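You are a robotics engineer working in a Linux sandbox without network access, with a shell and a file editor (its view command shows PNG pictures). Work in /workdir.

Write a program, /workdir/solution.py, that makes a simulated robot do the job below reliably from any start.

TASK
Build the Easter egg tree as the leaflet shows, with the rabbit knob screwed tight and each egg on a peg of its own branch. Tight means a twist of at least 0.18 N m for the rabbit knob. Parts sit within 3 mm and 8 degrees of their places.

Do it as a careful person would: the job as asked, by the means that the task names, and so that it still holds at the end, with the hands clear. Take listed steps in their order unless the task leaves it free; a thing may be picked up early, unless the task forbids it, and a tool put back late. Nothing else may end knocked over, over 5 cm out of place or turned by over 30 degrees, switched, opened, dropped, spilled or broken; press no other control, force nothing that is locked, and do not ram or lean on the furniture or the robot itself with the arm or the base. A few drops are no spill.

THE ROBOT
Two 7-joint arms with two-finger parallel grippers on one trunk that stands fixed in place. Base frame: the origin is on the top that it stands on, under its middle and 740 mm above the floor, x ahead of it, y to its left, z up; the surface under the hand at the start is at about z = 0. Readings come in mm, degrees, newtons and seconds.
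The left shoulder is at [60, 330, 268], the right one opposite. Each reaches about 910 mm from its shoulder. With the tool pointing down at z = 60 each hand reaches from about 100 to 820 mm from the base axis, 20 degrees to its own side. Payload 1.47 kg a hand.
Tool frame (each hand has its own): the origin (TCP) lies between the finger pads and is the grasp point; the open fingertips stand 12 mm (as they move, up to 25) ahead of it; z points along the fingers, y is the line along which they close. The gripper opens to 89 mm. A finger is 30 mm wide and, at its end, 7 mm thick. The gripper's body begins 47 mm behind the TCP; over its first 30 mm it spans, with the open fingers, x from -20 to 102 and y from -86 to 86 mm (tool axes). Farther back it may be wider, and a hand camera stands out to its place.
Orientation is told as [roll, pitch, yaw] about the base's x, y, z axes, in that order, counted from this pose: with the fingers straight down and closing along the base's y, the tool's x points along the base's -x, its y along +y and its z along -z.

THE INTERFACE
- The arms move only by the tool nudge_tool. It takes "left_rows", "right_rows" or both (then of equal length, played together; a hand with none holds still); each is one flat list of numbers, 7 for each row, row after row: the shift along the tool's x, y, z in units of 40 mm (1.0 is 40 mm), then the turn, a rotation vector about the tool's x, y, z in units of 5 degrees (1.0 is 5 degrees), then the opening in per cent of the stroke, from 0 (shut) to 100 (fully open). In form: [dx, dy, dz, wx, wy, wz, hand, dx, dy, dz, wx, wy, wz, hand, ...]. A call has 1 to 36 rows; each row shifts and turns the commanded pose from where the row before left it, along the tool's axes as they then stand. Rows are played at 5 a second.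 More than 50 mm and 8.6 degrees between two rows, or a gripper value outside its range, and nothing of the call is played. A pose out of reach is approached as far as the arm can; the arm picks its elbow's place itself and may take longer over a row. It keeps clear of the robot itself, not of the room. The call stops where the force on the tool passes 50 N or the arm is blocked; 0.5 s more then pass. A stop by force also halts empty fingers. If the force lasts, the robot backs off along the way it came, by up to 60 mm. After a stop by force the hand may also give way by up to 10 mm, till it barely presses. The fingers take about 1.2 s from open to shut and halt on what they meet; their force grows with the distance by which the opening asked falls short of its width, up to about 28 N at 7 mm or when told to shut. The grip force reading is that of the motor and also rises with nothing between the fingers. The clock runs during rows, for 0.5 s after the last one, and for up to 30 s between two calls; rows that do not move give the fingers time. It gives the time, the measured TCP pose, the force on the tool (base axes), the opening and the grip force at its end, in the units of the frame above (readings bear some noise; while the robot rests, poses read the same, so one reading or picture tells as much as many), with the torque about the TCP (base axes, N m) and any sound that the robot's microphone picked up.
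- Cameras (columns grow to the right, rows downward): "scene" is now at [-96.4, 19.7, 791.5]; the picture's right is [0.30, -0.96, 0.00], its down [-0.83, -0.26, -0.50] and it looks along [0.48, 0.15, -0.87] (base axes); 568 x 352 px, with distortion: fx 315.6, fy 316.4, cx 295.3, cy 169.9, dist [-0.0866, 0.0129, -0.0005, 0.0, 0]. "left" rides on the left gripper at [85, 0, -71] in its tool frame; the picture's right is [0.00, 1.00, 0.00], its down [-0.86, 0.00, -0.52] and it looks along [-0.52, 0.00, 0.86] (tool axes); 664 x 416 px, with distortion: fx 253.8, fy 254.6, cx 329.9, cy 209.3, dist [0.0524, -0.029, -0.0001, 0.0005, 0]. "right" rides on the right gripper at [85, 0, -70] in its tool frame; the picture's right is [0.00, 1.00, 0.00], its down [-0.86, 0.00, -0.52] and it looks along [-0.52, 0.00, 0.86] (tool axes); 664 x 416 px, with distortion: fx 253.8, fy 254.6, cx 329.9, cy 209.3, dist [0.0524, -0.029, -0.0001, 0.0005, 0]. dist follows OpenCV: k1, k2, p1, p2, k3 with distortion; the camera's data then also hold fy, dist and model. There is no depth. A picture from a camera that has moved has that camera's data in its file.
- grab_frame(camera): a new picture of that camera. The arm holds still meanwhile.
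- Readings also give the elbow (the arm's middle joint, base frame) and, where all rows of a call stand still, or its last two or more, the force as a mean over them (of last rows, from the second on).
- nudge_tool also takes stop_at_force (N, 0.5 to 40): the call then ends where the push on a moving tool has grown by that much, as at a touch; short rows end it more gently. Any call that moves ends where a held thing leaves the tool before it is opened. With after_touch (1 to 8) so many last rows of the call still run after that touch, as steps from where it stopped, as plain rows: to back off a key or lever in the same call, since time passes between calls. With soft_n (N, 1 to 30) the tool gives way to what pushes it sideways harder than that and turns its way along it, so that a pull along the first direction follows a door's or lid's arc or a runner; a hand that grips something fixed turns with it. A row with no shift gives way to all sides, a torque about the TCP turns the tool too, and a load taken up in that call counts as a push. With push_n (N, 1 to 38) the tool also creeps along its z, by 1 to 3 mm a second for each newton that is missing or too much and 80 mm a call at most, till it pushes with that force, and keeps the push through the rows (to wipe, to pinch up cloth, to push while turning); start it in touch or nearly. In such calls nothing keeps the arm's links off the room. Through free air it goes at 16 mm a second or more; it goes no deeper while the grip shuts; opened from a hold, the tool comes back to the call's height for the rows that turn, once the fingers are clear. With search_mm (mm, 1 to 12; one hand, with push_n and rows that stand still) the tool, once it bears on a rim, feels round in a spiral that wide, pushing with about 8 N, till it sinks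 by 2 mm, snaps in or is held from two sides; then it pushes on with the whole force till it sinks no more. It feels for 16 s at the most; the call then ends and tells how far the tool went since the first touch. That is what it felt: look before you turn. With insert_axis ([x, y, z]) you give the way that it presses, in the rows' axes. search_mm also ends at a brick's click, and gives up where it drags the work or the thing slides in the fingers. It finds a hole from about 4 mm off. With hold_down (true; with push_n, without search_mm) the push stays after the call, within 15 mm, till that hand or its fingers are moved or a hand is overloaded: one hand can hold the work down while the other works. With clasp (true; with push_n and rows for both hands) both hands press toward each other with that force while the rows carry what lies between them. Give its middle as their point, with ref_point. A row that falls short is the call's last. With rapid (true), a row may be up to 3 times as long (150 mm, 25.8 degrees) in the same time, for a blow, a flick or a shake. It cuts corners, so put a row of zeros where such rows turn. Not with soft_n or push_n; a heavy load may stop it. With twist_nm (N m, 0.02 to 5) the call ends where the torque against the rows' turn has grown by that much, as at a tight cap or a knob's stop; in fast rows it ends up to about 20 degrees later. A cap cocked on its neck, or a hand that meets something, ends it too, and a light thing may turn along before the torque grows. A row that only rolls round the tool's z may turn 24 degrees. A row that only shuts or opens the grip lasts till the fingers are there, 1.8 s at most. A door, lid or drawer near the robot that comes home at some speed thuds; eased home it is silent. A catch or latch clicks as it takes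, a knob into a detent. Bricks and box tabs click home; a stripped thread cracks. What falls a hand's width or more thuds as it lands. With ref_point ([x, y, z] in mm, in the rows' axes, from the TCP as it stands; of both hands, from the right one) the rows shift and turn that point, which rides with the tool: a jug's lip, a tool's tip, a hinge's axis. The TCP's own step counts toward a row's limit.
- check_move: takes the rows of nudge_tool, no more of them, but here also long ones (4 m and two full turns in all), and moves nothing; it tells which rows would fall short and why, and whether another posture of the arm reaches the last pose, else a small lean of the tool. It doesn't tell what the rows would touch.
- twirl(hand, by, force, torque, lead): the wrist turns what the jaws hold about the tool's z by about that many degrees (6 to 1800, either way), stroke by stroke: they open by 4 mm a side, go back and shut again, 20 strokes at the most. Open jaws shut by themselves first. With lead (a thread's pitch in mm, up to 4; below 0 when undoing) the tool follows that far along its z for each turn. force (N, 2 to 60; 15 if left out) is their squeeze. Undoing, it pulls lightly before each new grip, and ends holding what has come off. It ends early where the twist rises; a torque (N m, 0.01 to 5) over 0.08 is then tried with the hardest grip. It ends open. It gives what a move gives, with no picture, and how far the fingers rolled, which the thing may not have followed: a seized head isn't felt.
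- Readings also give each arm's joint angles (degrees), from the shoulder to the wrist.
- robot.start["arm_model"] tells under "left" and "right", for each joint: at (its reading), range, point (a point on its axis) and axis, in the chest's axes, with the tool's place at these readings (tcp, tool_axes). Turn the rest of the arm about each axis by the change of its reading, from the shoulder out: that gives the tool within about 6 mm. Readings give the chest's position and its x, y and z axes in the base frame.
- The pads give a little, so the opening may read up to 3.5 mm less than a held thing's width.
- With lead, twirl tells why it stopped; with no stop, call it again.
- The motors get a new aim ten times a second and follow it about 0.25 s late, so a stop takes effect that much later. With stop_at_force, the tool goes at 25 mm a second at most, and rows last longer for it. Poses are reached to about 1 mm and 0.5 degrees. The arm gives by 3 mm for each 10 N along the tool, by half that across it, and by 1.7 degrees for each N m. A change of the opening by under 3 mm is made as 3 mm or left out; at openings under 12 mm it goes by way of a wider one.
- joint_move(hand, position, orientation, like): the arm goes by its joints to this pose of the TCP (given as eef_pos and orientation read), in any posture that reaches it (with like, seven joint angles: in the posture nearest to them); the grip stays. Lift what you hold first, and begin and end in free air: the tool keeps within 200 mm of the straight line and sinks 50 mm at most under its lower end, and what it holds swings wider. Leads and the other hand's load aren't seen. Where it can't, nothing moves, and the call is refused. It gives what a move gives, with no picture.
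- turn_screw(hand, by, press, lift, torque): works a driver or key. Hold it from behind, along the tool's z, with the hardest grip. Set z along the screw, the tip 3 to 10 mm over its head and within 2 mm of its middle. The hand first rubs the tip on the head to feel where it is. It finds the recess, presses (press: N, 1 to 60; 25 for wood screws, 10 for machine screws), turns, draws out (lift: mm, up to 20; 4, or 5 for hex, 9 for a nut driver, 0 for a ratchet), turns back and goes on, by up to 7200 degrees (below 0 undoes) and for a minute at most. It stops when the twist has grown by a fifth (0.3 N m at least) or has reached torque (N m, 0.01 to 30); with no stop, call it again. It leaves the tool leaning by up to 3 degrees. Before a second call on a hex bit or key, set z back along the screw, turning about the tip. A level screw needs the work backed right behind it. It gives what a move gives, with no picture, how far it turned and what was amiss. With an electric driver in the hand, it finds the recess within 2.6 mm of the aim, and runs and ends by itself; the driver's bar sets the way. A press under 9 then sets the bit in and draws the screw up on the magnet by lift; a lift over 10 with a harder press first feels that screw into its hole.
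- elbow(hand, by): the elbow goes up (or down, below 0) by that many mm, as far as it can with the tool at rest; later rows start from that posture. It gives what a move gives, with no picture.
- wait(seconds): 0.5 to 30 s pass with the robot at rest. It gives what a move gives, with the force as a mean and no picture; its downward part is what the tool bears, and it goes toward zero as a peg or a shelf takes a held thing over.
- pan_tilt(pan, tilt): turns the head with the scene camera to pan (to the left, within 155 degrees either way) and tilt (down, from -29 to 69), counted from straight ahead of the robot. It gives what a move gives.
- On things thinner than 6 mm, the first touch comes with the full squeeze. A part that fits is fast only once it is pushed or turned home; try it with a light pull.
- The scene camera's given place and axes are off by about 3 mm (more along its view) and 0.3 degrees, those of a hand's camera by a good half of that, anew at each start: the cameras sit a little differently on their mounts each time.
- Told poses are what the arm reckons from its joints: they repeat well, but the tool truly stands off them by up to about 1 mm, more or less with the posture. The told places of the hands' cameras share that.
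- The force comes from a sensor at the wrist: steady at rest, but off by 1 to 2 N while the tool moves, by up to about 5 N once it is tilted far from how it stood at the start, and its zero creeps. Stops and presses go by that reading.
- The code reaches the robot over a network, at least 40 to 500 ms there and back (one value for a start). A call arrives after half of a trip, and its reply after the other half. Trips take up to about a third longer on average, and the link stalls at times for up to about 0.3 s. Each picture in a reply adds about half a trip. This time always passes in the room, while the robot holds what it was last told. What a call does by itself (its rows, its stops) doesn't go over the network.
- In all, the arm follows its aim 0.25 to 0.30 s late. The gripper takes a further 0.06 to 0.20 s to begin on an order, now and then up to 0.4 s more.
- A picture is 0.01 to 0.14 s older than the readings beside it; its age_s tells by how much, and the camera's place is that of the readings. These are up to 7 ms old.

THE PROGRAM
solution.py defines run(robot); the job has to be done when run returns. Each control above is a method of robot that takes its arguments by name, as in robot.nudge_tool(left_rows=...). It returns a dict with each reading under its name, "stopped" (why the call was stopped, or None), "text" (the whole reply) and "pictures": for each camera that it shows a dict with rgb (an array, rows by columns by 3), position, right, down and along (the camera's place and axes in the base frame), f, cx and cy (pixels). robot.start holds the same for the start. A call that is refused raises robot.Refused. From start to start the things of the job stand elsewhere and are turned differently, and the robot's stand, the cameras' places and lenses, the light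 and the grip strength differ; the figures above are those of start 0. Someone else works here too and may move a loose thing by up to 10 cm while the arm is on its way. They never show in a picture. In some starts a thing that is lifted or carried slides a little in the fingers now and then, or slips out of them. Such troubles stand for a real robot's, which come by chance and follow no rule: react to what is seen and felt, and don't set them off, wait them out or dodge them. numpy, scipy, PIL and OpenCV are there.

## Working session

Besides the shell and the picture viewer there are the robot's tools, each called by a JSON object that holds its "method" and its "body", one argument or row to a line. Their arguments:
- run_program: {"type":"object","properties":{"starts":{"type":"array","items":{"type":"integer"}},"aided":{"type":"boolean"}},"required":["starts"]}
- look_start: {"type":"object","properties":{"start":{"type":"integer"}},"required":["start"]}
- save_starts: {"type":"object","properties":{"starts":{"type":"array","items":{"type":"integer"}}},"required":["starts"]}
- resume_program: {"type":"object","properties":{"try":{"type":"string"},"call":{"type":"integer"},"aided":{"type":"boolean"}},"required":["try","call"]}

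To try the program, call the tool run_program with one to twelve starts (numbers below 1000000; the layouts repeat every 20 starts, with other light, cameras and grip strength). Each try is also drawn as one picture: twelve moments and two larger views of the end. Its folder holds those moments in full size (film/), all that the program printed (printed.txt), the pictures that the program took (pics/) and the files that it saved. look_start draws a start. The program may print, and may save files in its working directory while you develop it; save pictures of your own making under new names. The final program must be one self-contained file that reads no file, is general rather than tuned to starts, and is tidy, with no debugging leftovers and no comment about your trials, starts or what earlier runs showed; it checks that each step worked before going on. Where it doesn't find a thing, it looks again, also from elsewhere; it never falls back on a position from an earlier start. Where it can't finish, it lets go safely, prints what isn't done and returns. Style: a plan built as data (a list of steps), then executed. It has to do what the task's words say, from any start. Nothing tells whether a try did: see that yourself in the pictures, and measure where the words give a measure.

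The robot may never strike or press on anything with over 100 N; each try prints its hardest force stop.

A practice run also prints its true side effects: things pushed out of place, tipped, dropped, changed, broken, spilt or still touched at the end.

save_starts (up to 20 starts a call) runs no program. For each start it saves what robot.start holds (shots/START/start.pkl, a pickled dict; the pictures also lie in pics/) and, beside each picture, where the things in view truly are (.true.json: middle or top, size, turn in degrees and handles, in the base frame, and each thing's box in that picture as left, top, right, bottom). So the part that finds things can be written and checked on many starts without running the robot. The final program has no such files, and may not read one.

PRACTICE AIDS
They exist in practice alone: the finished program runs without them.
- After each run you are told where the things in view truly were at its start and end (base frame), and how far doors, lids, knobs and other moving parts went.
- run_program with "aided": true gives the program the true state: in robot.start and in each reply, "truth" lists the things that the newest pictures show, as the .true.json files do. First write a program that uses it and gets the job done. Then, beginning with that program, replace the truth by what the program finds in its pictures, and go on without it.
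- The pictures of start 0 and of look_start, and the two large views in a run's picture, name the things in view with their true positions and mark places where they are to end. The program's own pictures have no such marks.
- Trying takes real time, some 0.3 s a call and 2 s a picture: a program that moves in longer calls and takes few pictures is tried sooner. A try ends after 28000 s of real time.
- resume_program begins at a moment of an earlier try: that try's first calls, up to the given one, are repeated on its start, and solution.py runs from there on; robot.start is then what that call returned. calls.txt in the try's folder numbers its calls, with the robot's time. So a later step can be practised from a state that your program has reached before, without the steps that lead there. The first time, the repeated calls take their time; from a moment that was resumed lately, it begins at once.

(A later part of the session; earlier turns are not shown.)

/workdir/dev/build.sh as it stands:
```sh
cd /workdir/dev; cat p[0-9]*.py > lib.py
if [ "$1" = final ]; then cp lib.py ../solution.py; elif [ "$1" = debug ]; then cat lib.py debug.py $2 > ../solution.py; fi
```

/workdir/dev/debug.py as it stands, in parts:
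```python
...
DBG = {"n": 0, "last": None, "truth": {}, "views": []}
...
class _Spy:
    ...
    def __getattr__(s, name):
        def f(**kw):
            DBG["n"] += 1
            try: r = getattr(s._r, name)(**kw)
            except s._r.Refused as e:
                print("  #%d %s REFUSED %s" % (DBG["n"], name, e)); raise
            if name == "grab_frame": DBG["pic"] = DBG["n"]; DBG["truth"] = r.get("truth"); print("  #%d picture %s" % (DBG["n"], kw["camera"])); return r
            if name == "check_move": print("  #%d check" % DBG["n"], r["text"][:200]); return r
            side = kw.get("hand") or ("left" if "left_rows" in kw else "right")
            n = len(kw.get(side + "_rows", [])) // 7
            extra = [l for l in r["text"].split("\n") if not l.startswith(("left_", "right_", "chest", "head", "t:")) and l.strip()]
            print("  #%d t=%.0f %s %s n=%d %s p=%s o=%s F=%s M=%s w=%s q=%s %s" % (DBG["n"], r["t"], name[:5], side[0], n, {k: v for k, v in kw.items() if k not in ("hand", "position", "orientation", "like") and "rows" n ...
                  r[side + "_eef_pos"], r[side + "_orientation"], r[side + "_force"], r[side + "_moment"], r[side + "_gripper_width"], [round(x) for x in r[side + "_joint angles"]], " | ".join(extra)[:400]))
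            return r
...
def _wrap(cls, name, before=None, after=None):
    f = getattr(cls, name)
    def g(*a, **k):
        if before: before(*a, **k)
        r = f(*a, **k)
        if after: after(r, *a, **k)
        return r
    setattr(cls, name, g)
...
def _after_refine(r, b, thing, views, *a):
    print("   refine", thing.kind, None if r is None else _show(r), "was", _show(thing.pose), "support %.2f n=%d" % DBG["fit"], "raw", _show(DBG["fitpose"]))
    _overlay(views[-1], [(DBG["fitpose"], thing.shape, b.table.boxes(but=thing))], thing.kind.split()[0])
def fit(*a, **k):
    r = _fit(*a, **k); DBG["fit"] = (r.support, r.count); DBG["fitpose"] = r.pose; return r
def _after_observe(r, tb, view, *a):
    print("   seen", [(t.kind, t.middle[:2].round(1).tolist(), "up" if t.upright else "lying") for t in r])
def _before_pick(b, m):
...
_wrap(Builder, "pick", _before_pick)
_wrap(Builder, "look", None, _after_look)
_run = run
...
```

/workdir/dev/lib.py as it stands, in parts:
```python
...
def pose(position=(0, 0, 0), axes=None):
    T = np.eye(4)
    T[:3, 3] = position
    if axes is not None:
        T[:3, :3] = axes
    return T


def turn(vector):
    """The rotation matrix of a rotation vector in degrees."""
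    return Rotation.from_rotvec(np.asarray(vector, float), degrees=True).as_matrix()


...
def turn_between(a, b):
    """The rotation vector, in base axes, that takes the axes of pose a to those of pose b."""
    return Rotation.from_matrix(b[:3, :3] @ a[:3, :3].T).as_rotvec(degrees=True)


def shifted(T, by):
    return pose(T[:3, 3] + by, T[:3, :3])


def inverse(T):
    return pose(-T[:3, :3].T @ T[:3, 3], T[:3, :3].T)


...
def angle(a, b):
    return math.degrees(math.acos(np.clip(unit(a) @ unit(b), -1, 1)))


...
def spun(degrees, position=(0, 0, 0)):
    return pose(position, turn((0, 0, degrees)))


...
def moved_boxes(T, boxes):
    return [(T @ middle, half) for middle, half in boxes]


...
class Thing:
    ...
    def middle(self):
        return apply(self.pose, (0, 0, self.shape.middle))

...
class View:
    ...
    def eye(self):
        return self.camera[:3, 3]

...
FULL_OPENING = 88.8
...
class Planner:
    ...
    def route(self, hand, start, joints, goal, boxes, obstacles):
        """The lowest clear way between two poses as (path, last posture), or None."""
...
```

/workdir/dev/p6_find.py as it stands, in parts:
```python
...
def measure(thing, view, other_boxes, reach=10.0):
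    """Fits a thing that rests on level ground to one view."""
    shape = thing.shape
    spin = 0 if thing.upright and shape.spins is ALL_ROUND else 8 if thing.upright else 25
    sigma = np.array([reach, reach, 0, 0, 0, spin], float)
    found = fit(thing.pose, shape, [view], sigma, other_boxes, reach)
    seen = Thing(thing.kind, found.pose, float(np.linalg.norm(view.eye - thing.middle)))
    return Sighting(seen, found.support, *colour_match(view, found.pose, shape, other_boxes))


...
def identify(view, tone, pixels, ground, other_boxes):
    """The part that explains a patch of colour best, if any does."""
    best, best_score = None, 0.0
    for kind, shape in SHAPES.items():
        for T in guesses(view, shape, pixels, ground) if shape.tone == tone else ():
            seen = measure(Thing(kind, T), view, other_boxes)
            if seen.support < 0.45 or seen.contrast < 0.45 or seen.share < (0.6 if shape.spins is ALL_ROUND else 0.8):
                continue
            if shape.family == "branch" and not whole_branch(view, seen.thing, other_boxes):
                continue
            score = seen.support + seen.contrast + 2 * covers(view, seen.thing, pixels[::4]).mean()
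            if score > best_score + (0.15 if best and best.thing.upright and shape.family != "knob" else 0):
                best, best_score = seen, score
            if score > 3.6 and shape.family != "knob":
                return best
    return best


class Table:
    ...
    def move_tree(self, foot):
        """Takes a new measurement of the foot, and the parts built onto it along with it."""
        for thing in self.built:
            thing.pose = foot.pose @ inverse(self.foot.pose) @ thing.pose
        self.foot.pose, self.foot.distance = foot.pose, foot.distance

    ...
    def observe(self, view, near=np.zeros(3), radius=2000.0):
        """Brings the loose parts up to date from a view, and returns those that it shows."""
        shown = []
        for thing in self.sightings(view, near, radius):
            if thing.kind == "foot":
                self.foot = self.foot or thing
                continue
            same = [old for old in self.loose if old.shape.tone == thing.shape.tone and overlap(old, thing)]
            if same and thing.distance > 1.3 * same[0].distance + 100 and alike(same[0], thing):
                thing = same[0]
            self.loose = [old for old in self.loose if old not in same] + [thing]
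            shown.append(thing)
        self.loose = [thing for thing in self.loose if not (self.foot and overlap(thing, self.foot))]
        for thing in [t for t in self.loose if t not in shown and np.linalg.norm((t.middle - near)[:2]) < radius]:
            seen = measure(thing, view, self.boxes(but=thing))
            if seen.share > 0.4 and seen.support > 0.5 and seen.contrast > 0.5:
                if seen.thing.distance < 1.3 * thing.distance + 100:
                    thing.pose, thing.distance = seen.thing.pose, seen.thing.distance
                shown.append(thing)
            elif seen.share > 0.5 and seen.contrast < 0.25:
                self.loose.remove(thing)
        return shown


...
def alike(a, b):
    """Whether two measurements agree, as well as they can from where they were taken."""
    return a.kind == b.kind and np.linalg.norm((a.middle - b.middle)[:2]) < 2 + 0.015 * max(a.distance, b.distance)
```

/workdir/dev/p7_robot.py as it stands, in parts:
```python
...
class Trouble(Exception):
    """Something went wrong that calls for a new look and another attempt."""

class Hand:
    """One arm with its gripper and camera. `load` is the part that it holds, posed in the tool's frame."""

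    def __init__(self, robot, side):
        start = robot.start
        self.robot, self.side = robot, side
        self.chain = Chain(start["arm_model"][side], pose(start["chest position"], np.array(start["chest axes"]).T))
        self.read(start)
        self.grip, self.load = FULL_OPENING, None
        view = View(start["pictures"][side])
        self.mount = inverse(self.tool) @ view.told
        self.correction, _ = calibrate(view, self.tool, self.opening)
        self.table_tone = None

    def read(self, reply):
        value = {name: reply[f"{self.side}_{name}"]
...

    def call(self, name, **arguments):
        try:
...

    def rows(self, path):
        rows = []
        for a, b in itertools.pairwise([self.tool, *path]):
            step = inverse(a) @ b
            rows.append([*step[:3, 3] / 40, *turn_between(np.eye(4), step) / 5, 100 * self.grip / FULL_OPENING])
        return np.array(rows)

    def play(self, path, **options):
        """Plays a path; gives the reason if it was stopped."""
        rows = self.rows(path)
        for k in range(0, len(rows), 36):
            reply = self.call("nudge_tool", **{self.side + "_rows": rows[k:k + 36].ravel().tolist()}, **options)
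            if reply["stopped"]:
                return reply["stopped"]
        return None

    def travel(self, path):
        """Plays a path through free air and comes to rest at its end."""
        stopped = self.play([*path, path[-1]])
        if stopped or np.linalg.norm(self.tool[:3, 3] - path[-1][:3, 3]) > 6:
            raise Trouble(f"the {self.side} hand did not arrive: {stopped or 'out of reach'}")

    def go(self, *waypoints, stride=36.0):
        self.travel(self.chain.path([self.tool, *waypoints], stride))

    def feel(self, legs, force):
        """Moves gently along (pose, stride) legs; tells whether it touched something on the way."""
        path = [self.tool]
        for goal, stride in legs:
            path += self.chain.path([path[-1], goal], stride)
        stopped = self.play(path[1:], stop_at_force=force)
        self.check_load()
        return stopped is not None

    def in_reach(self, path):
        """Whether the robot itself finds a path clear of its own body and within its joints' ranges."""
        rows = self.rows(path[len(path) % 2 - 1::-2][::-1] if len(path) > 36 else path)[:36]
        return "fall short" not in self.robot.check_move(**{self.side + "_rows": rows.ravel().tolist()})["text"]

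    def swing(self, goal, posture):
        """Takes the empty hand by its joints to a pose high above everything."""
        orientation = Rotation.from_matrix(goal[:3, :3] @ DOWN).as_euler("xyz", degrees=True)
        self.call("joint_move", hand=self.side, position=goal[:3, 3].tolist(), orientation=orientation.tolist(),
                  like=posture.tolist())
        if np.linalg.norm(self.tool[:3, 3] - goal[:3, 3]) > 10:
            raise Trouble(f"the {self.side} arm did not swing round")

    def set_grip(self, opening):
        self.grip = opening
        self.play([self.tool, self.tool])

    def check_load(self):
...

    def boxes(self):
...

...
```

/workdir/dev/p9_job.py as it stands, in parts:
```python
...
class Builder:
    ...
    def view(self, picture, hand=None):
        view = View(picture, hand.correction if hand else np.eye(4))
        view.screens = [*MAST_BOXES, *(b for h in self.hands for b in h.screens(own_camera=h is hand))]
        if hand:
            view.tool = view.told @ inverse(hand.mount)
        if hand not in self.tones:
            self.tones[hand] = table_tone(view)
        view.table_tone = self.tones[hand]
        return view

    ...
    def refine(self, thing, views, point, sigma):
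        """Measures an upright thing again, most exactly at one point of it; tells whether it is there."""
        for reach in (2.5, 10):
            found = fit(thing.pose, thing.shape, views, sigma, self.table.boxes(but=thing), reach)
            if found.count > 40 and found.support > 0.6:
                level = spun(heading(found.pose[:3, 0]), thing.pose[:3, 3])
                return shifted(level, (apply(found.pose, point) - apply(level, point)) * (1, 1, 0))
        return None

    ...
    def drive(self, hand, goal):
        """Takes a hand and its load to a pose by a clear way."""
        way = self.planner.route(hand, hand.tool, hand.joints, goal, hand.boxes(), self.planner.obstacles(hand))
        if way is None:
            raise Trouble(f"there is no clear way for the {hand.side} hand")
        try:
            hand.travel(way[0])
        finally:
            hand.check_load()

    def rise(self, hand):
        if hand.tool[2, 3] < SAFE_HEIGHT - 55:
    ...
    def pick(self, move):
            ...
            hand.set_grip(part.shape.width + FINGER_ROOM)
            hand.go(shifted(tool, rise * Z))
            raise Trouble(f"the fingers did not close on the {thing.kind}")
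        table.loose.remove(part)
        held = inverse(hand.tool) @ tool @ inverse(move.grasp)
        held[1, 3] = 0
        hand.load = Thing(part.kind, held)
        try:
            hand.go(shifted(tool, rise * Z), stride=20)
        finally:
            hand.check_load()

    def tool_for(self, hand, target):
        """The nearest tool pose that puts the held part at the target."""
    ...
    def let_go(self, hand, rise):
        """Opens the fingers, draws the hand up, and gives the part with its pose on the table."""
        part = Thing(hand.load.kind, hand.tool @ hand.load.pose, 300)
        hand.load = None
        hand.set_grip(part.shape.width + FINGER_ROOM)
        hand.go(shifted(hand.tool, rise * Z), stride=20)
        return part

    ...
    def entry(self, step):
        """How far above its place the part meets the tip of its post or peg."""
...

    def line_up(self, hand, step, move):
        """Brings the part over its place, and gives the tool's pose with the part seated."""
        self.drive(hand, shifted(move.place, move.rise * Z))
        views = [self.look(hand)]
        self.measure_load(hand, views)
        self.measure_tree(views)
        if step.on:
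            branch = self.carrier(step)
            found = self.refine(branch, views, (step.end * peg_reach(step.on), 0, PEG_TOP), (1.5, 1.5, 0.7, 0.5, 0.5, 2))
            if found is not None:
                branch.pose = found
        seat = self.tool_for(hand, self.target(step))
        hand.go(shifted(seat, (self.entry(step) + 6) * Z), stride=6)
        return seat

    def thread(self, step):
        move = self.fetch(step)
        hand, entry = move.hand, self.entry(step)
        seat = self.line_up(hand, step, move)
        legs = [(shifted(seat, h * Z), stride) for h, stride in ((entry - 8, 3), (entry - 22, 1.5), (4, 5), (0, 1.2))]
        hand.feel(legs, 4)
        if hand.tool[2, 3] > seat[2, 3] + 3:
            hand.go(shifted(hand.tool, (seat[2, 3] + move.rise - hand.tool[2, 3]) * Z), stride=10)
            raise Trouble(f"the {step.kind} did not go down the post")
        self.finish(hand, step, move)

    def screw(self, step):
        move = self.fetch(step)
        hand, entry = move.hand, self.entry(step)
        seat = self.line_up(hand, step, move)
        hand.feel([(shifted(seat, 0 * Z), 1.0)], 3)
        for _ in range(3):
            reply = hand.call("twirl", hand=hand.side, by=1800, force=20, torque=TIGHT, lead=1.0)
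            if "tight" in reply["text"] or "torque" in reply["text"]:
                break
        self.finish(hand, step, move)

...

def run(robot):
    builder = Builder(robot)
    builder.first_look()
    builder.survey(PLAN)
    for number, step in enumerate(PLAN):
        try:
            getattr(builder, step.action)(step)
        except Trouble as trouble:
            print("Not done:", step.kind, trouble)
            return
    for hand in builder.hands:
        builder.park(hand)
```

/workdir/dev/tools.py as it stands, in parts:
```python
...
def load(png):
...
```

View /workdir/pics/a.png

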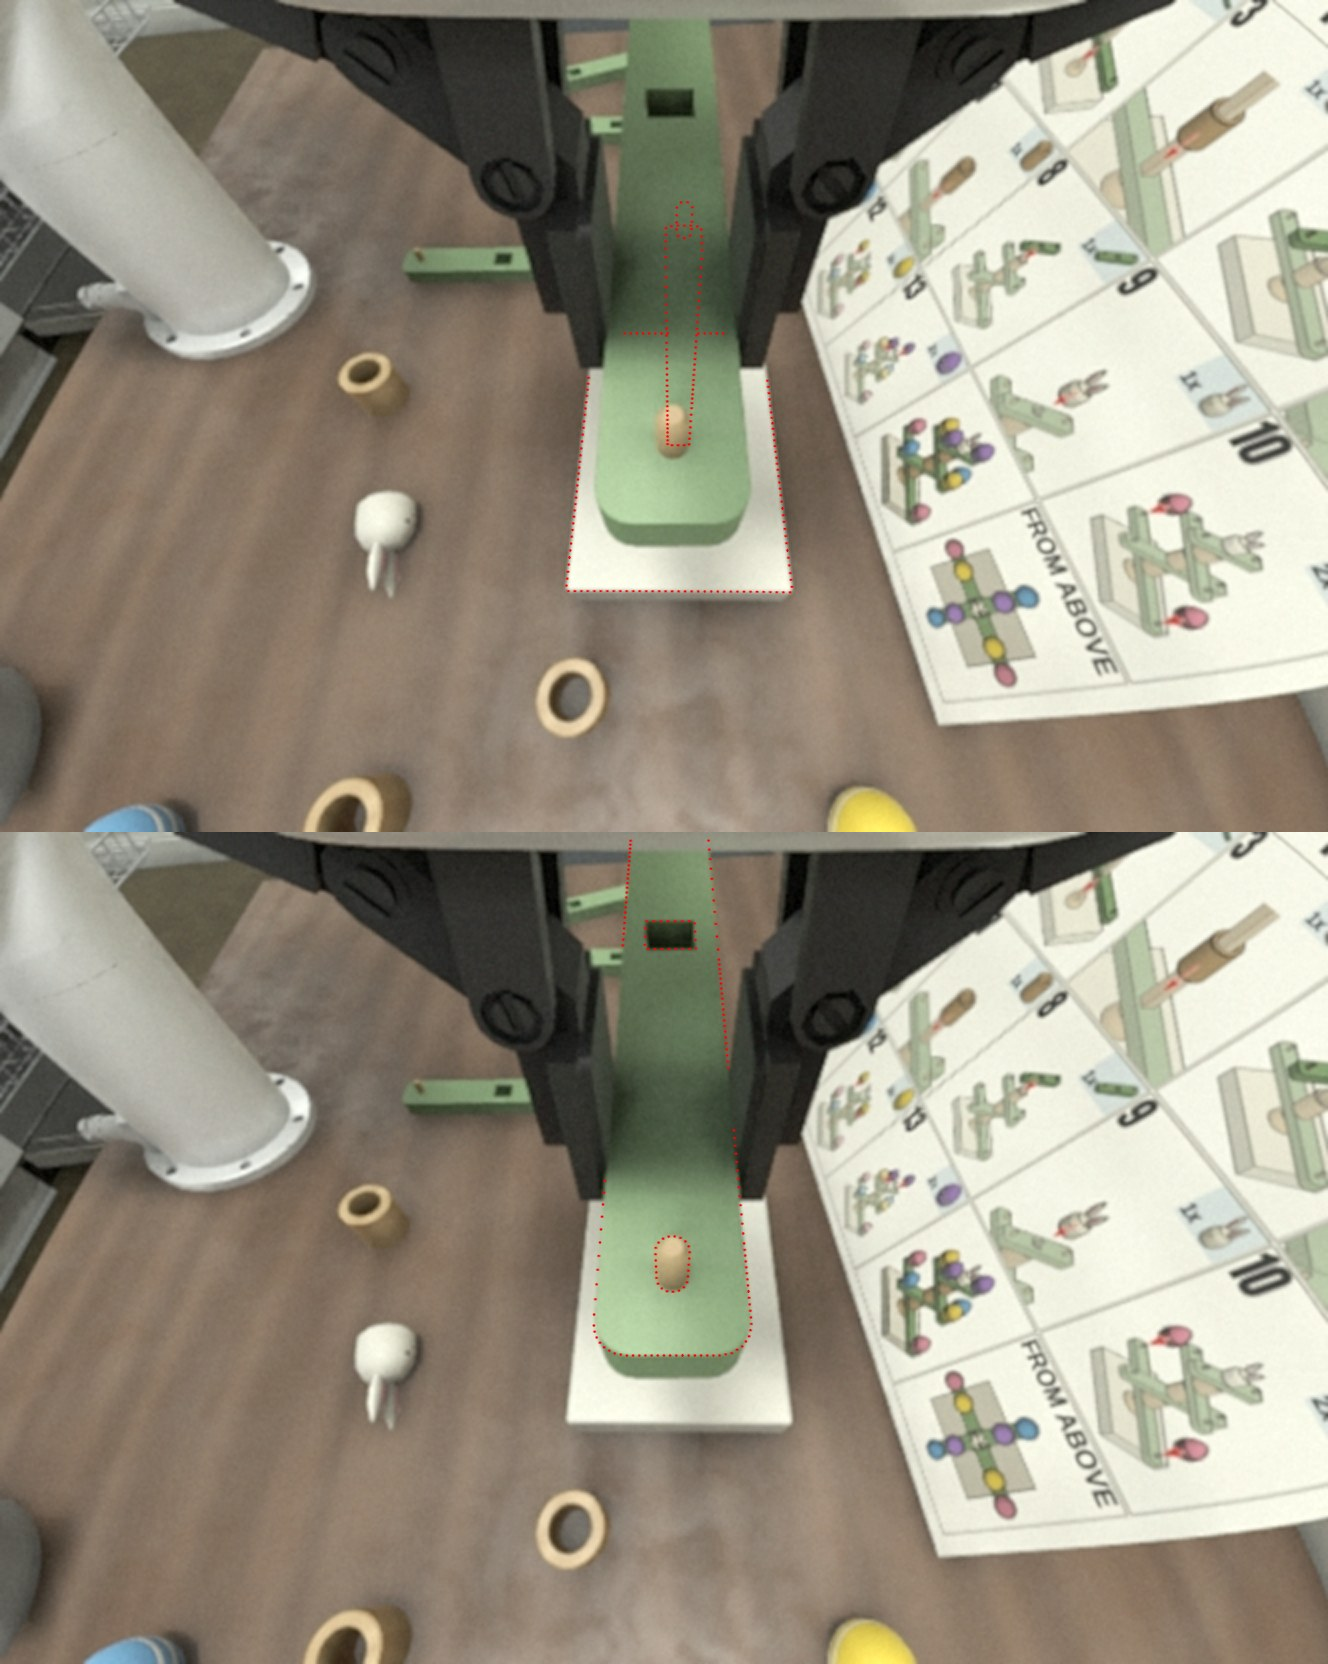

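```bash
cd /workdir/dev; python3 - <<'E'
s=open('p7_robot.py').read()
s=s.replace('''    """One arm with its gripper and camera. `load` is the part that it holds, posed in the tool's frame."""
''','''    """One arm with its gripper and camera.

    `tool` is the measured pose and `aim` the commanded one; `load` is the held part, posed in the tool's frame.
    """
''')
s=s.replace("self.grip, self.load = FULL_OPENING, None","self.aim, self.grip, self.load = self.tool, FULL_OPENING, None")
s=s.replace("        self.table_tone = None\n","")
s=s.replace("itertools.pairwise([self.tool, *path])","itertools.pairwise([self.aim, *path])")
a=s.index('    def play(');b=s.index('    def in_reach')
s=s[:a]+'''    def play(self, path, **options):
        """Plays a path; gives the reason if it was stopped."""
        for k in range(0, len(path), 36):
            part = path[k:k + 36]
            reply = self.call("nudge_tool", **{self.side + "_rows": self.rows(part).ravel().tolist()}, **options)
            if reply["stopped"]:
                self.aim = nearest_on([self.aim, *part], self.tool)
                return reply["stopped"]
            self.aim = part[-1]
        return None

    def travel(self, path):
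        """Plays a path through free air and comes to rest at its end."""
        stopped = self.play([*path, path[-1]])
        self.check_load()
        if stopped or np.linalg.norm(self.tool[:3, 3] - path[-1][:3, 3]) > 6:
            raise Trouble(f"the {self.side} hand did not arrive: {stopped or 'out of reach'}")

    def go(self, *waypoints, stride=36.0):
        self.travel(self.chain.path([self.aim, *waypoints], stride))

    def lift(self, height):
        self.go(shifted(self.aim, height * Z), stride=20)

    def feel(self, legs, force):
        """Moves gently along (pose, stride) legs, making up for the arm's lag; tells whether it touched something."""
        path = [self.aim]
        for goal, stride in legs:
            trimmed = pose(goal[:3, 3] + (self.aim[:3, 3] - self.tool[:3, 3]) * (1, 1, 0),
                           turn(turn_between(self.tool, self.aim)) @ goal[:3, :3])
            path += self.chain.path([path[-1], trimmed], stride)
        stopped = self.play(path[1:], stop_at_force=force)
        self.check_load()
        return stopped is not None

'''+s[b:]
s=s.replace('''        if np.linalg.norm(self.tool[:3, 3] - goal[:3, 3]) > 10:
            raise''','''        self.aim = self.tool
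        if np.linalg.norm(self.tool[:3, 3] - goal[:3, 3]) > 10:
            raise''')
s=s.replace("self.play([self.tool, self.tool])","self.play([self.aim, self.aim])")
s=s.replace('''class Hand:''','''def nearest_on(path, T):
    """The pose on a path that lies nearest to T."""
    poses = [pose(a[:3, 3] + share * (b[:3, 3] - a[:3, 3]), turn(share * turn_between(a, b)) @ a[:3, :3])
             for a, b in itertools.pairwise(path) for share in np.linspace(0, 1, 9)]
    return min(poses, key=lambda P: np.linalg.norm(np.r_[P[:3, 3] - T[:3, 3], turn_between(P, T)]))


class Hand:''')
open('p7_robot.py','w').write(s)

s=open('p9_job.py').read()
s=s.replace('''        if hand:
            view.tool = view.told @ inverse(hand.mount)
''','''        if hand:
            view.tool = view.told @ inverse(hand.mount)
''')
s=s.replace('''            found = fit(thing.pose, thing.shape, views, sigma, self.table.boxes(but=thing), reach)
''','''            loads = [b for h in self.hands if h.load for b in moved_boxes(h.tool, h.load.boxes)]
            found = fit(thing.pose, thing.shape, views, sigma, [*self.table.boxes(but=thing), *loads], reach)
''')
s=s.replace('''        way = self.planner.route(hand, hand.tool,''','''        way = self.planner.route(hand, hand.aim,''')
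s=s.replace('''        try:
            hand.travel(way[0])
        finally:
            hand.check_load()
''','''        hand.travel(way[0])
''')
s=s.replace('''        try:
            hand.go(shifted(tool, rise * Z), stride=20)
        finally:
            hand.check_load()
''','''        hand.lift(rise)
''')
s=s.replace("hand.go(shifted(hand.tool, rise * Z), stride=20)","hand.lift(rise)")
s=s.replace("hand.go(shifted(hand.tool, (seat[2, 3] + move.rise - hand.tool[2, 3]) * Z), stride=10)","hand.lift(seat[2, 3] + move.rise - hand.tool[2, 3])")
s=s.replace('''        hand.go(shifted(seat, (self.entry(step) + 6) * Z), stride=6)
''','''        hand.go(shifted(seat, (self.entry(step) + 16) * Z), shifted(seat, (self.entry(step) + 5) * Z), stride=5)
''')
s=s.replace('''            if "tight" in''','''            hand.aim = hand.tool
            if "tight" in''')
open('p9_job.py','w').write(s)

s=open('p6_find.py').read()
s=s.replace("float(np.linalg.norm(view.eye - thing.middle)))","float(np.sum((view.eye - thing.middle) ** 2) / view.eye[2]))")
s=s.replace('''            if score > best_score + (0.15 if best and best.thing.upright and shape.family != "knob" else 0):
''','''            unusual = best and seen.thing.upright != best.thing.upright and seen.thing.upright == (shape.family == "knob")
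            if score > best_score + (0.1 + seen.thing.distance / 1000 if unusual else 0):
''')
s=s.replace('''                self.foot = self.foot or thing
''','''                self.foot = self.foot or thing
                if thing.distance < self.foot.distance or not alike(self.foot, thing):
                    self.move_tree(thing)
''')
s=s.replace('''        for thing in self.built:
            thing.pose = foot.pose @ inverse(self.foot.pose) @ thing.pose
        self.foot.pose, self.foot.distance = foot.pose, foot.distance''','''        found = foot.pose if angle(foot.pose[:3, 0], self.foot.pose[:3, 0]) < 90 else foot.pose @ spun(180)
        for thing in self.built:
            thing.pose = found @ inverse(self.foot.pose) @ thing.pose
        self.foot.pose, self.foot.distance = found, foot.distance''')
s=s.replace("if same and thing.distance > 1.3 * same[0].distance + 100 and alike(same[0], thing):","if same and thing.distance > same[0].distance + 100 and alike(same[0], thing):")
s=s.replace("if seen.thing.distance < 1.3 * thing.distance + 100:","if seen.thing.distance < thing.distance + 100:")
open('p6_find.py','w').write(s)

s=open('debug.py').read()
s=s.replace('''"chest", "head", "t:"))''','''"chest", "head", "t:", "left joints allow", "right joints allow"))''')
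s=s.replace('''_wrap(Builder, "look"''','''def _after_play(r, h, *a, **k): print("      lag", h.tool[:3, 3] - h.aim[:3, 3], turn_between(h.aim, h.tool))
_wrap(Hand, "play", None, _after_play)
_wrap(Builder, "look"''')
s=s.replace('''    print("   seen", [(t.kind, t.middle[:2].round(1).tolist(), "up" if t.upright else "lying") for t in r])''','''    print("   seen", "; ".join("%s %.1f %.1f%s" % (t.kind, *t.middle[:2], "" if t.upright else " lying") for t in r))''')
s=s.replace('''[(DBG["fitpose"], thing.shape, b.table.boxes(but=thing))]''','''[(DBG["fitpose"], thing.shape, b.table.boxes(but=thing) + [x for h in b.hands if h.load for x in moved_boxes(h.tool, h.load.boxes)])]''')
s=s.replace('''def run(robot):
    _run(_Spy(robot))''','''def run(robot):
    import contextlib, io
    buf = io.StringIO()
    try:
        with contextlib.redirect_stdout(buf): _run(_Spy(robot))
    finally:
        open("log.txt", "w").write(buf.getvalue())
        print("\\n".join(l[:200] for l in buf.getvalue().split("\\n") if l and not l.startswith((" ", "PICK"))))''')
open('debug.py','w').write(s)
E
sh build.sh debug
```

```text
(no output)
```

{"method": "run_program", "body": {
  "starts": [0],
  "aided": true
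}}

```text
start 0: the program ran to its end; ended at 19 s after 9 calls; force stops 0; side effects: none; picture: runs/008_start0/film.png
truly, at the start (base frame, mm): egg tree foot middle [415.0, 142.0, 105.0], turned -96.0 degrees; longest branch middle [383.0, 414.0, 13.0], turned 7.0 degrees; wooden bead middle [345.0, 2.0, 17.0], turned 91.0 degrees; pink peg egg middle [402.0, -136.0, 25.0], turned -86.0 degrees; pink peg egg middle [503.0, -200.0, 25.0], turned -98.0 degrees; long branch middle [350.0, 651.0, 13.0], turned -160.0 degrees; wooden bead middle [243.0, -37.0, 17.0], turned 82.0 degrees; blue peg egg middle [295.0, -263.0, 25.0], turned 132.0 degrees; blue peg egg middle [137.0, -42.0, 25.0], turned -175.0 degrees; short branch middle [284.0, 345.0, 13.0], turned -4.0 degrees; wooden bead middle [202.0, 217.0, 17.0], turned 77.0 degrees; yellow peg egg middle [319.0, -158.0, 25.0], turned 175.0 degrees; yellow peg egg middle [482.0, -69.0, 25.0], turned 48.0 degrees; shortest branch middle [394.0, 540.0, 13.0], turned 177.0 degrees; purple peg egg middle [246.0, -133.0, 25.0], turned -177.0 degrees; purple peg egg middle [469.0, -305.0, 25.0], turned 152.0 degrees
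truly, at the end (base frame, mm): egg tree foot middle [415.0, 142.0, 105.0], turned -96.0 degrees; longest branch middle [398.0, 486.0, 13.0], turned 7.0 degrees; wooden bead middle [345.0, 2.0, 17.0], turned 91.0 degrees; pink peg egg middle [402.0, -136.0, 25.0], turned -86.0 degrees; pink peg egg middle [503.0, -200.0, 25.0], turned -98.0 degrees; long branch middle [350.0, 651.0, 13.0], turned -160.0 degrees; wooden bead middle [243.0, -37.0, 17.0], turned 82.0 degrees; blue peg egg middle [295.0, -263.0, 25.0], turned 132.0 degrees; blue peg egg middle [137.0, -42.0, 25.0], turned -175.0 degrees; short branch middle [284.0, 345.0, 13.0], turned -4.0 degrees; wooden bead middle [202.0, 217.0, 17.0], turned 77.0 degrees; yellow peg egg middle [319.0, -158.0, 25.0], turned 175.0 degrees; yellow peg egg middle [482.0, -69.0, 25.0], turned 48.0 degrees; shortest branch middle [394.0, 540.0, 13.0], turned 177.0 degrees; purple peg egg middle [246.0, -133.0, 25.0], turned -177.0 degrees; purple peg egg middle [469.0, -305.0, 25.0], turned 152.0 degrees
Not done: longest branch the longest branch is not where it was seen
```

```bash
cd /workdir/dev; ls -la; wc -l p[0-9]*.py debug.py; cat build.sh; cat p0_head.py p1_geom.py p2_parts.py
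```

```text
total 280
drwxr-xr-x 2 agent agent  4096 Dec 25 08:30 .
drwxr-xr-x 7 agent agent  4096 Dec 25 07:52 ..
-rw-r--r-- 1 agent agent  1683 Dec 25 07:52 base.py
-rw-r--r-- 1 agent agent   165 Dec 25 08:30 build.sh
-rw-r--r-- 1 agent agent  4986 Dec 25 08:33 debug.py
-rw-r--r-- 1 agent agent   409 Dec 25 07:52 e1.py
-rw-r--r-- 1 agent agent  1511 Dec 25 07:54 e2.py
-rw-r--r-- 1 agent agent  1693 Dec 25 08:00 e3.py
-rw-r--r-- 1 agent agent 72313 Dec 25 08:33 lib.py
-rw-r--r-- 1 agent agent  1763 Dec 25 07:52 mo.py
-rw-r--r-- 1 agent agent   504 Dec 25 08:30 p0_head.py
-rw-r--r-- 1 agent agent  3417 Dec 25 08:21 p1_geom.py
-rw-r--r-- 1 agent agent  4631 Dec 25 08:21 p2_parts.py
-rw-r--r-- 1 agent agent 12223 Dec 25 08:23 p3_view.py
-rw-r--r-- 1 agent agent  3371 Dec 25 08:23 p4_hand.py
-rw-r--r-- 1 agent agent  7582 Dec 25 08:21 p5_arm.py
-rw-r--r-- 1 agent agent 10713 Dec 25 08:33 p6_find.py
-rw-r--r-- 1 agent agent  5846 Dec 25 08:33 p7_robot.py
-rw-r--r-- 1 agent agent 11144 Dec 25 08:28 p8_plan.py
-rw-r--r-- 1 agent agent 12882 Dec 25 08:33 p9_job.py
-rw-r--r-- 1 agent agent   760 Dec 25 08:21 t_arm.py
-rw-r--r-- 1 agent agent   796 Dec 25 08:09 t_cal.py
-rw-r--r-- 1 agent agent  2088 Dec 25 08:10 t_cal2.py
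-rw-r--r-- 1 agent agent  2226 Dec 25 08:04 t_col.py
-rw-r--r-- 1 agent agent  1142 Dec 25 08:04 t_col2.py
-rw-r--r-- 1 agent agent  1471 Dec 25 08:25 t_det.py
-rw-r--r-- 1 agent agent  1431 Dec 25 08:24 t_det2.py
-rw-r--r-- 1 agent agent  2606 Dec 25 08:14 t_dim.py
-rw-r--r-- 1 agent agent  1037 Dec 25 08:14 t_dim2.py
-rw-r--r-- 1 agent agent  1283 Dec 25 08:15 t_dim3.py
-rw-r--r-- 1 agent agent  1256 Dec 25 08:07 t_fing.py
-rw-r--r-- 1 agent agent  1811 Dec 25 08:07 t_fing2.py
-rw-r--r-- 1 agent agent  1568 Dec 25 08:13 t_fit.py
-rw-r--r-- 1 agent agent  2332 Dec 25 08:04 t_kin.py
-rw-r--r-- 1 agent agent  1048 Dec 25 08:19 t_leaf.py
-rw-r--r-- 1 agent agent   686 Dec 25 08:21 t_map.py
-rw-r--r-- 1 agent agent  2619 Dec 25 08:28 t_plan.py
-rw-r--r-- 1 agent agent   526 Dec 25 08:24 t_pole.py
-rw-r--r-- 1 agent agent  1995 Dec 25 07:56 tools.py
-rw-r--r-- 1 agent agent  1210 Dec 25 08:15 vt.py
   16 p0_head.py
  110 p1_geom.py
   97 p2_parts.py
  237 p3_view.py
   60 p4_hand.py
  144 p5_arm.py
  199 p6_find.py
  125 p7_robot.py
  203 p8_plan.py
  298 p9_job.py
   75 debug.py
 1564 total
cd /workdir/dev; cat p[0-9]*.py > lib.py
if [ "$1" = final ]; then cp lib.py ../solution.py; elif [ "$1" = debug ]; then cat lib.py debug.py $2 > ../solution.py; fi
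"""Builds the Easter egg tree: threads the branches and beads on the post, screws the
rabbit knob on and sets the eggs on their pegs.

Lengths are in mm, angles in degrees, forces in N. A pose is a 4 x 4 matrix in the base
frame. A part's own frame lies in the middle of its underside, with z up.
"""
import copy
import itertools
import math
from collections import Counter, namedtuple

import cv2
import numpy as np
from scipy.spatial.distance import cdist
from scipy.spatial.transform import Rotation

# ---------------------------------------------------------------- geometry

X, Y, Z = np.eye(3)
DOWN = np.diag([-1.0, 1.0, -1.0])


def pose(position=(0, 0, 0), axes=None):
    T = np.eye(4)
    T[:3, 3] = position
    if axes is not None:
        T[:3, :3] = axes
    return T


def turn(vector):
    """The rotation matrix of a rotation vector in degrees."""
    return Rotation.from_rotvec(np.asarray(vector, float), degrees=True).as_matrix()


def nearest_rotation(matrix):
    u, _, vt = np.linalg.svd(np.asarray(matrix, float))
    return u @ vt


def turn_between(a, b):
    """The rotation vector, in base axes, that takes the axes of pose a to those of pose b."""
    return Rotation.from_matrix(b[:3, :3] @ a[:3, :3].T).as_rotvec(degrees=True)


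def shifted(T, by):
    return pose(T[:3, 3] + by, T[:3, :3])


def inverse(T):
    return pose(-T[:3, :3].T @ T[:3, 3], T[:3, :3].T)


def apply(T, points):
    return np.asarray(points, float) @ T[:3, :3].T + T[:3, 3]


def unit(v):
    return v / np.maximum(np.linalg.norm(v, axis=-1, keepdims=True), 1e-9)


def angle(a, b):
    return math.degrees(math.acos(np.clip(unit(a) @ unit(b), -1, 1)))


def heading(v):
    return math.degrees(math.atan2(v[1], v[0]))


def wrapped(degrees):
    return (degrees + 180) % 360 - 180


def spun(degrees, position=(0, 0, 0)):
    return pose(position, turn((0, 0, degrees)))


def flat_distance(a, b):
    return float(np.linalg.norm(a[:2, 3] - b[:2, 3]))


def lathe(profile, at=(0, 0)):
    """Points on a body of revolution, from (radius, height) pairs."""
    a = np.linspace(0, 2 * math.pi, 48, endpoint=False)
    return np.concatenate([np.c_[at[0] + r * np.cos(a), at[1] + r * np.sin(a), np.full(48, z)]
                           for r, z in profile])


def slab(half_x, half_y, heights, corner=0.0):
    """Points on the rims of a rectangular slab with rounded corners."""
    a = np.radians(np.linspace(0, 90, 5))
    quarter = np.r_[np.c_[half_x - corner + corner * np.cos(a), half_y - corner + corner * np.sin(a)],
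                    [(x, half_y) for x in np.arange(0, half_x - corner, 12)],
                    [(half_x, y) for y in np.arange(0, half_y - corner, 12)]]
    rim = np.concatenate([quarter * s for s in ((1, 1), (-1, 1), (-1, -1), (1, -1))])
    return np.concatenate([np.c_[rim, np.full(len(rim), z)] for z in heights])


def box(low, high):
    """A box as (pose of its middle, half sizes)."""
    low, high = np.asarray(low, float), np.asarray(high, float)
    return pose((low + high) / 2), np.abs(high - low) / 2


def moved_boxes(T, boxes):
    return [(T @ middle, half) for middle, half in boxes]


def moved_balls(T, balls):
    return np.c_[apply(T, balls[:, :3]), balls[:, 3]]


def corners(boxes):
    signs = np.array(list(itertools.product((-1, 1), repeat=3)))
    return np.array([apply(middle, signs * half) for middle, half in boxes])


def box_gaps(points, boxes):
    """The distance of each point from each box, below 0 inside it; the boxes make the first axis."""
    frames = np.array([middle for middle, _ in boxes], np.float32)
    halves = np.array([half for _, half in boxes], np.float32)[:, None]
    beyond = np.abs((points.reshape(-1, 3).astype(np.float32) - frames[:, None, :3, 3]) @ frames[:, :3, :3]) - halves
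    gaps = np.linalg.norm(np.maximum(beyond, 0), axis=-1) + np.minimum(beyond.max(-1), 0)
    return gaps.reshape(len(boxes), *points.shape[:-1])


# ---------------------------------------------------------------- the parts

# A convex piece of a part, whose outline can be looked for. Pieces with a tone are
# searched from afar by their colour; sharp ones are then measured by their edges.
Piece = namedtuple("Piece", "points tone sharp depth", defaults=(None, True, 6.0))
# Boxes and balls (x, y, z, radius) both fill the part; spins are the turns that leave it the same.
Shape = namedtuple("Shape", "family tone width middle height spins pieces boxes balls")

BRANCH_THICKNESS, PEG_TOP, BEAD_HEIGHT = 14.0, 25.0, 34.0
PLATE_TOP, COLLAR_TOP, POST_TOP, STUD_TOP = 25.0, 36.0, 197.0, 209.0
BRANCH_LENGTHS = {"longest branch": 260.0, "long branch": 218.0, "short branch": 170.0,
                  "shortest branch": 130.0}
EGG_COLOURS = ("pink", "blue", "yellow", "purple")
EGG_PROFILE = [(11.0, 0), (14.4, 3), (16.6, 7), (18.4, 12), (19.0, 17), (19.0, 22), (18.3, 27), (17.0, 32),
               (14.9, 37), (11.9, 42), (8.0, 46), (3.8, 48.7), (0.0, 50)]
KNOB_PROFILE = [(12.7, 0), (15.9, 4), (15.9, 21), (11.0, 30)]
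ALL_ROUND = range(0, 360, 15)


def peg_reach(kind):
    return BRANCH_LENGTHS[kind] / 2 - 15.0


def peg_piece(x):
    return Piece(lathe([(2.9, BRANCH_THICKNESS), (2.9, PEG_TOP - 1.2), (1.9, PEG_TOP - 0.2)], (x, 0)))


def branch_shape(kind):
    half, reach = BRANCH_LENGTHS[kind] / 2, peg_reach(kind)
    pieces = [Piece(slab(half, 14, (0, BRANCH_THICKNESS), 6), "green", False, 12),
              Piece(slab(half - 0.2, 13.9, (BRANCH_THICKNESS,), 6)), Piece(slab(7.45, 7.45, (BRANCH_THICKNESS,))),
              peg_piece(reach), peg_piece(-reach)]
    balls = [(x, y, 7, 8) for x in np.linspace(7 - half, half - 7, int(half / 5)) for y in (-6.5, 6.5)]
    balls += [(x, 0, PEG_TOP - 4, 4.5) for x in (-reach, reach)]
    return Shape("branch", "green", 28.0, 7.0, PEG_TOP, (0, 180), pieces,
                 [box((-half, -14, 0), (half, 14, BRANCH_THICKNESS))], np.array(balls))


def egg_shape(colour):
    boxes = [box((-12, -12, 0), (12, 12, 47)), box((-16.5, -16.5, 7), (16.5, 16.5, 35))]
    return Shape("egg", colour, 38.0, 22.0, 50.0, ALL_ROUND, [Piece(lathe(EGG_PROFILE), colour, True, 15)],
                 boxes, np.array([(0, 0, 19.5, 19.5), (0, 0, 35, 15)]))


def bead_shape():
    pieces = [Piece(lathe([(16.9, 0), (16.9, BEAD_HEIGHT)]), "wood", True, 5), Piece(lathe([(11.15, BEAD_HEIGHT)]))]
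    balls = [(x, y, z, 10) for x in (-5.5, 5.5) for y in (-5.5, 5.5) for z in (7, 17, 27)]
    return Shape("bead", "wood", 33.0, 17.0, BEAD_HEIGHT, ALL_ROUND, pieces,
                 [box((-15, -15, 0), (15, 15, BEAD_HEIGHT))], np.array(balls))


def knob_shape():
    return Shape("knob", "white", 32.0, 14.0, 59.0, ALL_ROUND, [Piece(lathe(KNOB_PROFILE), "white", True, 12)],
                 [box((-14, -14, 0), (14, 14, 30)), box((-10, -10, 30), (10, 10, 59))],
                 np.array([(0, 0, 14, 17), (0, 0, 36, 11), (0, 0, 48, 13)]))


def foot_shape():
    post = np.r_[slab(6.9, 6.9, np.arange(COLLAR_TOP, POST_TOP - 6, 12)), slab(6.9, 6.9, (POST_TOP - 3,)),
                 slab(4, 4, (POST_TOP,))]
    pieces = [Piece(slab(95, 65, (0, PLATE_TOP), 1), "white", False, 30), Piece(slab(94.7, 64.7, (PLATE_TOP,), 1)),
              Piece(post), Piece(lathe([(2.8, POST_TOP), (2.8, STUD_TOP - 1), (2, STUD_TOP)]))]
    balls = [(x, y, 12, 14) for x in np.linspace(-84, 84, 11) for y in np.linspace(-54, 54, 8)]
    balls += [(0, 0, 22, 19)] + [(0, 0, z, 9) for z in np.linspace(44, POST_TOP - 6, 19)] + [(0, 0, STUD_TOP - 4, 4)]
    boxes = [box((-95, -65, 0), (95, 65, PLATE_TOP)), box((-18, -18, PLATE_TOP), (18, 18, COLLAR_TOP)),
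             box((-7, -7, COLLAR_TOP), (7, 7, POST_TOP - 2))]
    return Shape("foot", "white", 130.0, 12.0, STUD_TOP, (0, 180), pieces, boxes, np.array(balls))


SHAPES = {**{kind: branch_shape(kind) for kind in BRANCH_LENGTHS},
          **{colour + " egg": egg_shape(colour) for colour in EGG_COLOURS},
          "bead": bead_shape(), "rabbit knob": knob_shape(), "foot": foot_shape()}


class Thing:
    """One part, with its pose; `distance` is how far off the camera was that measured it."""

    def __init__(self, kind, where, distance=0.0):
        self.kind, self.shape, self.pose, self.distance = kind, SHAPES[kind], where, distance

    @property
    def middle(self):
        return apply(self.pose, (0, 0, self.shape.middle))

    @property
    def upright(self):
        return self.pose[2, 2] > 0.9

    @property
    def boxes(self):
        return moved_boxes(self.pose, self.shape.boxes)

    @property
    def balls(self):
        return moved_balls(self.pose, self.shape.balls)
```

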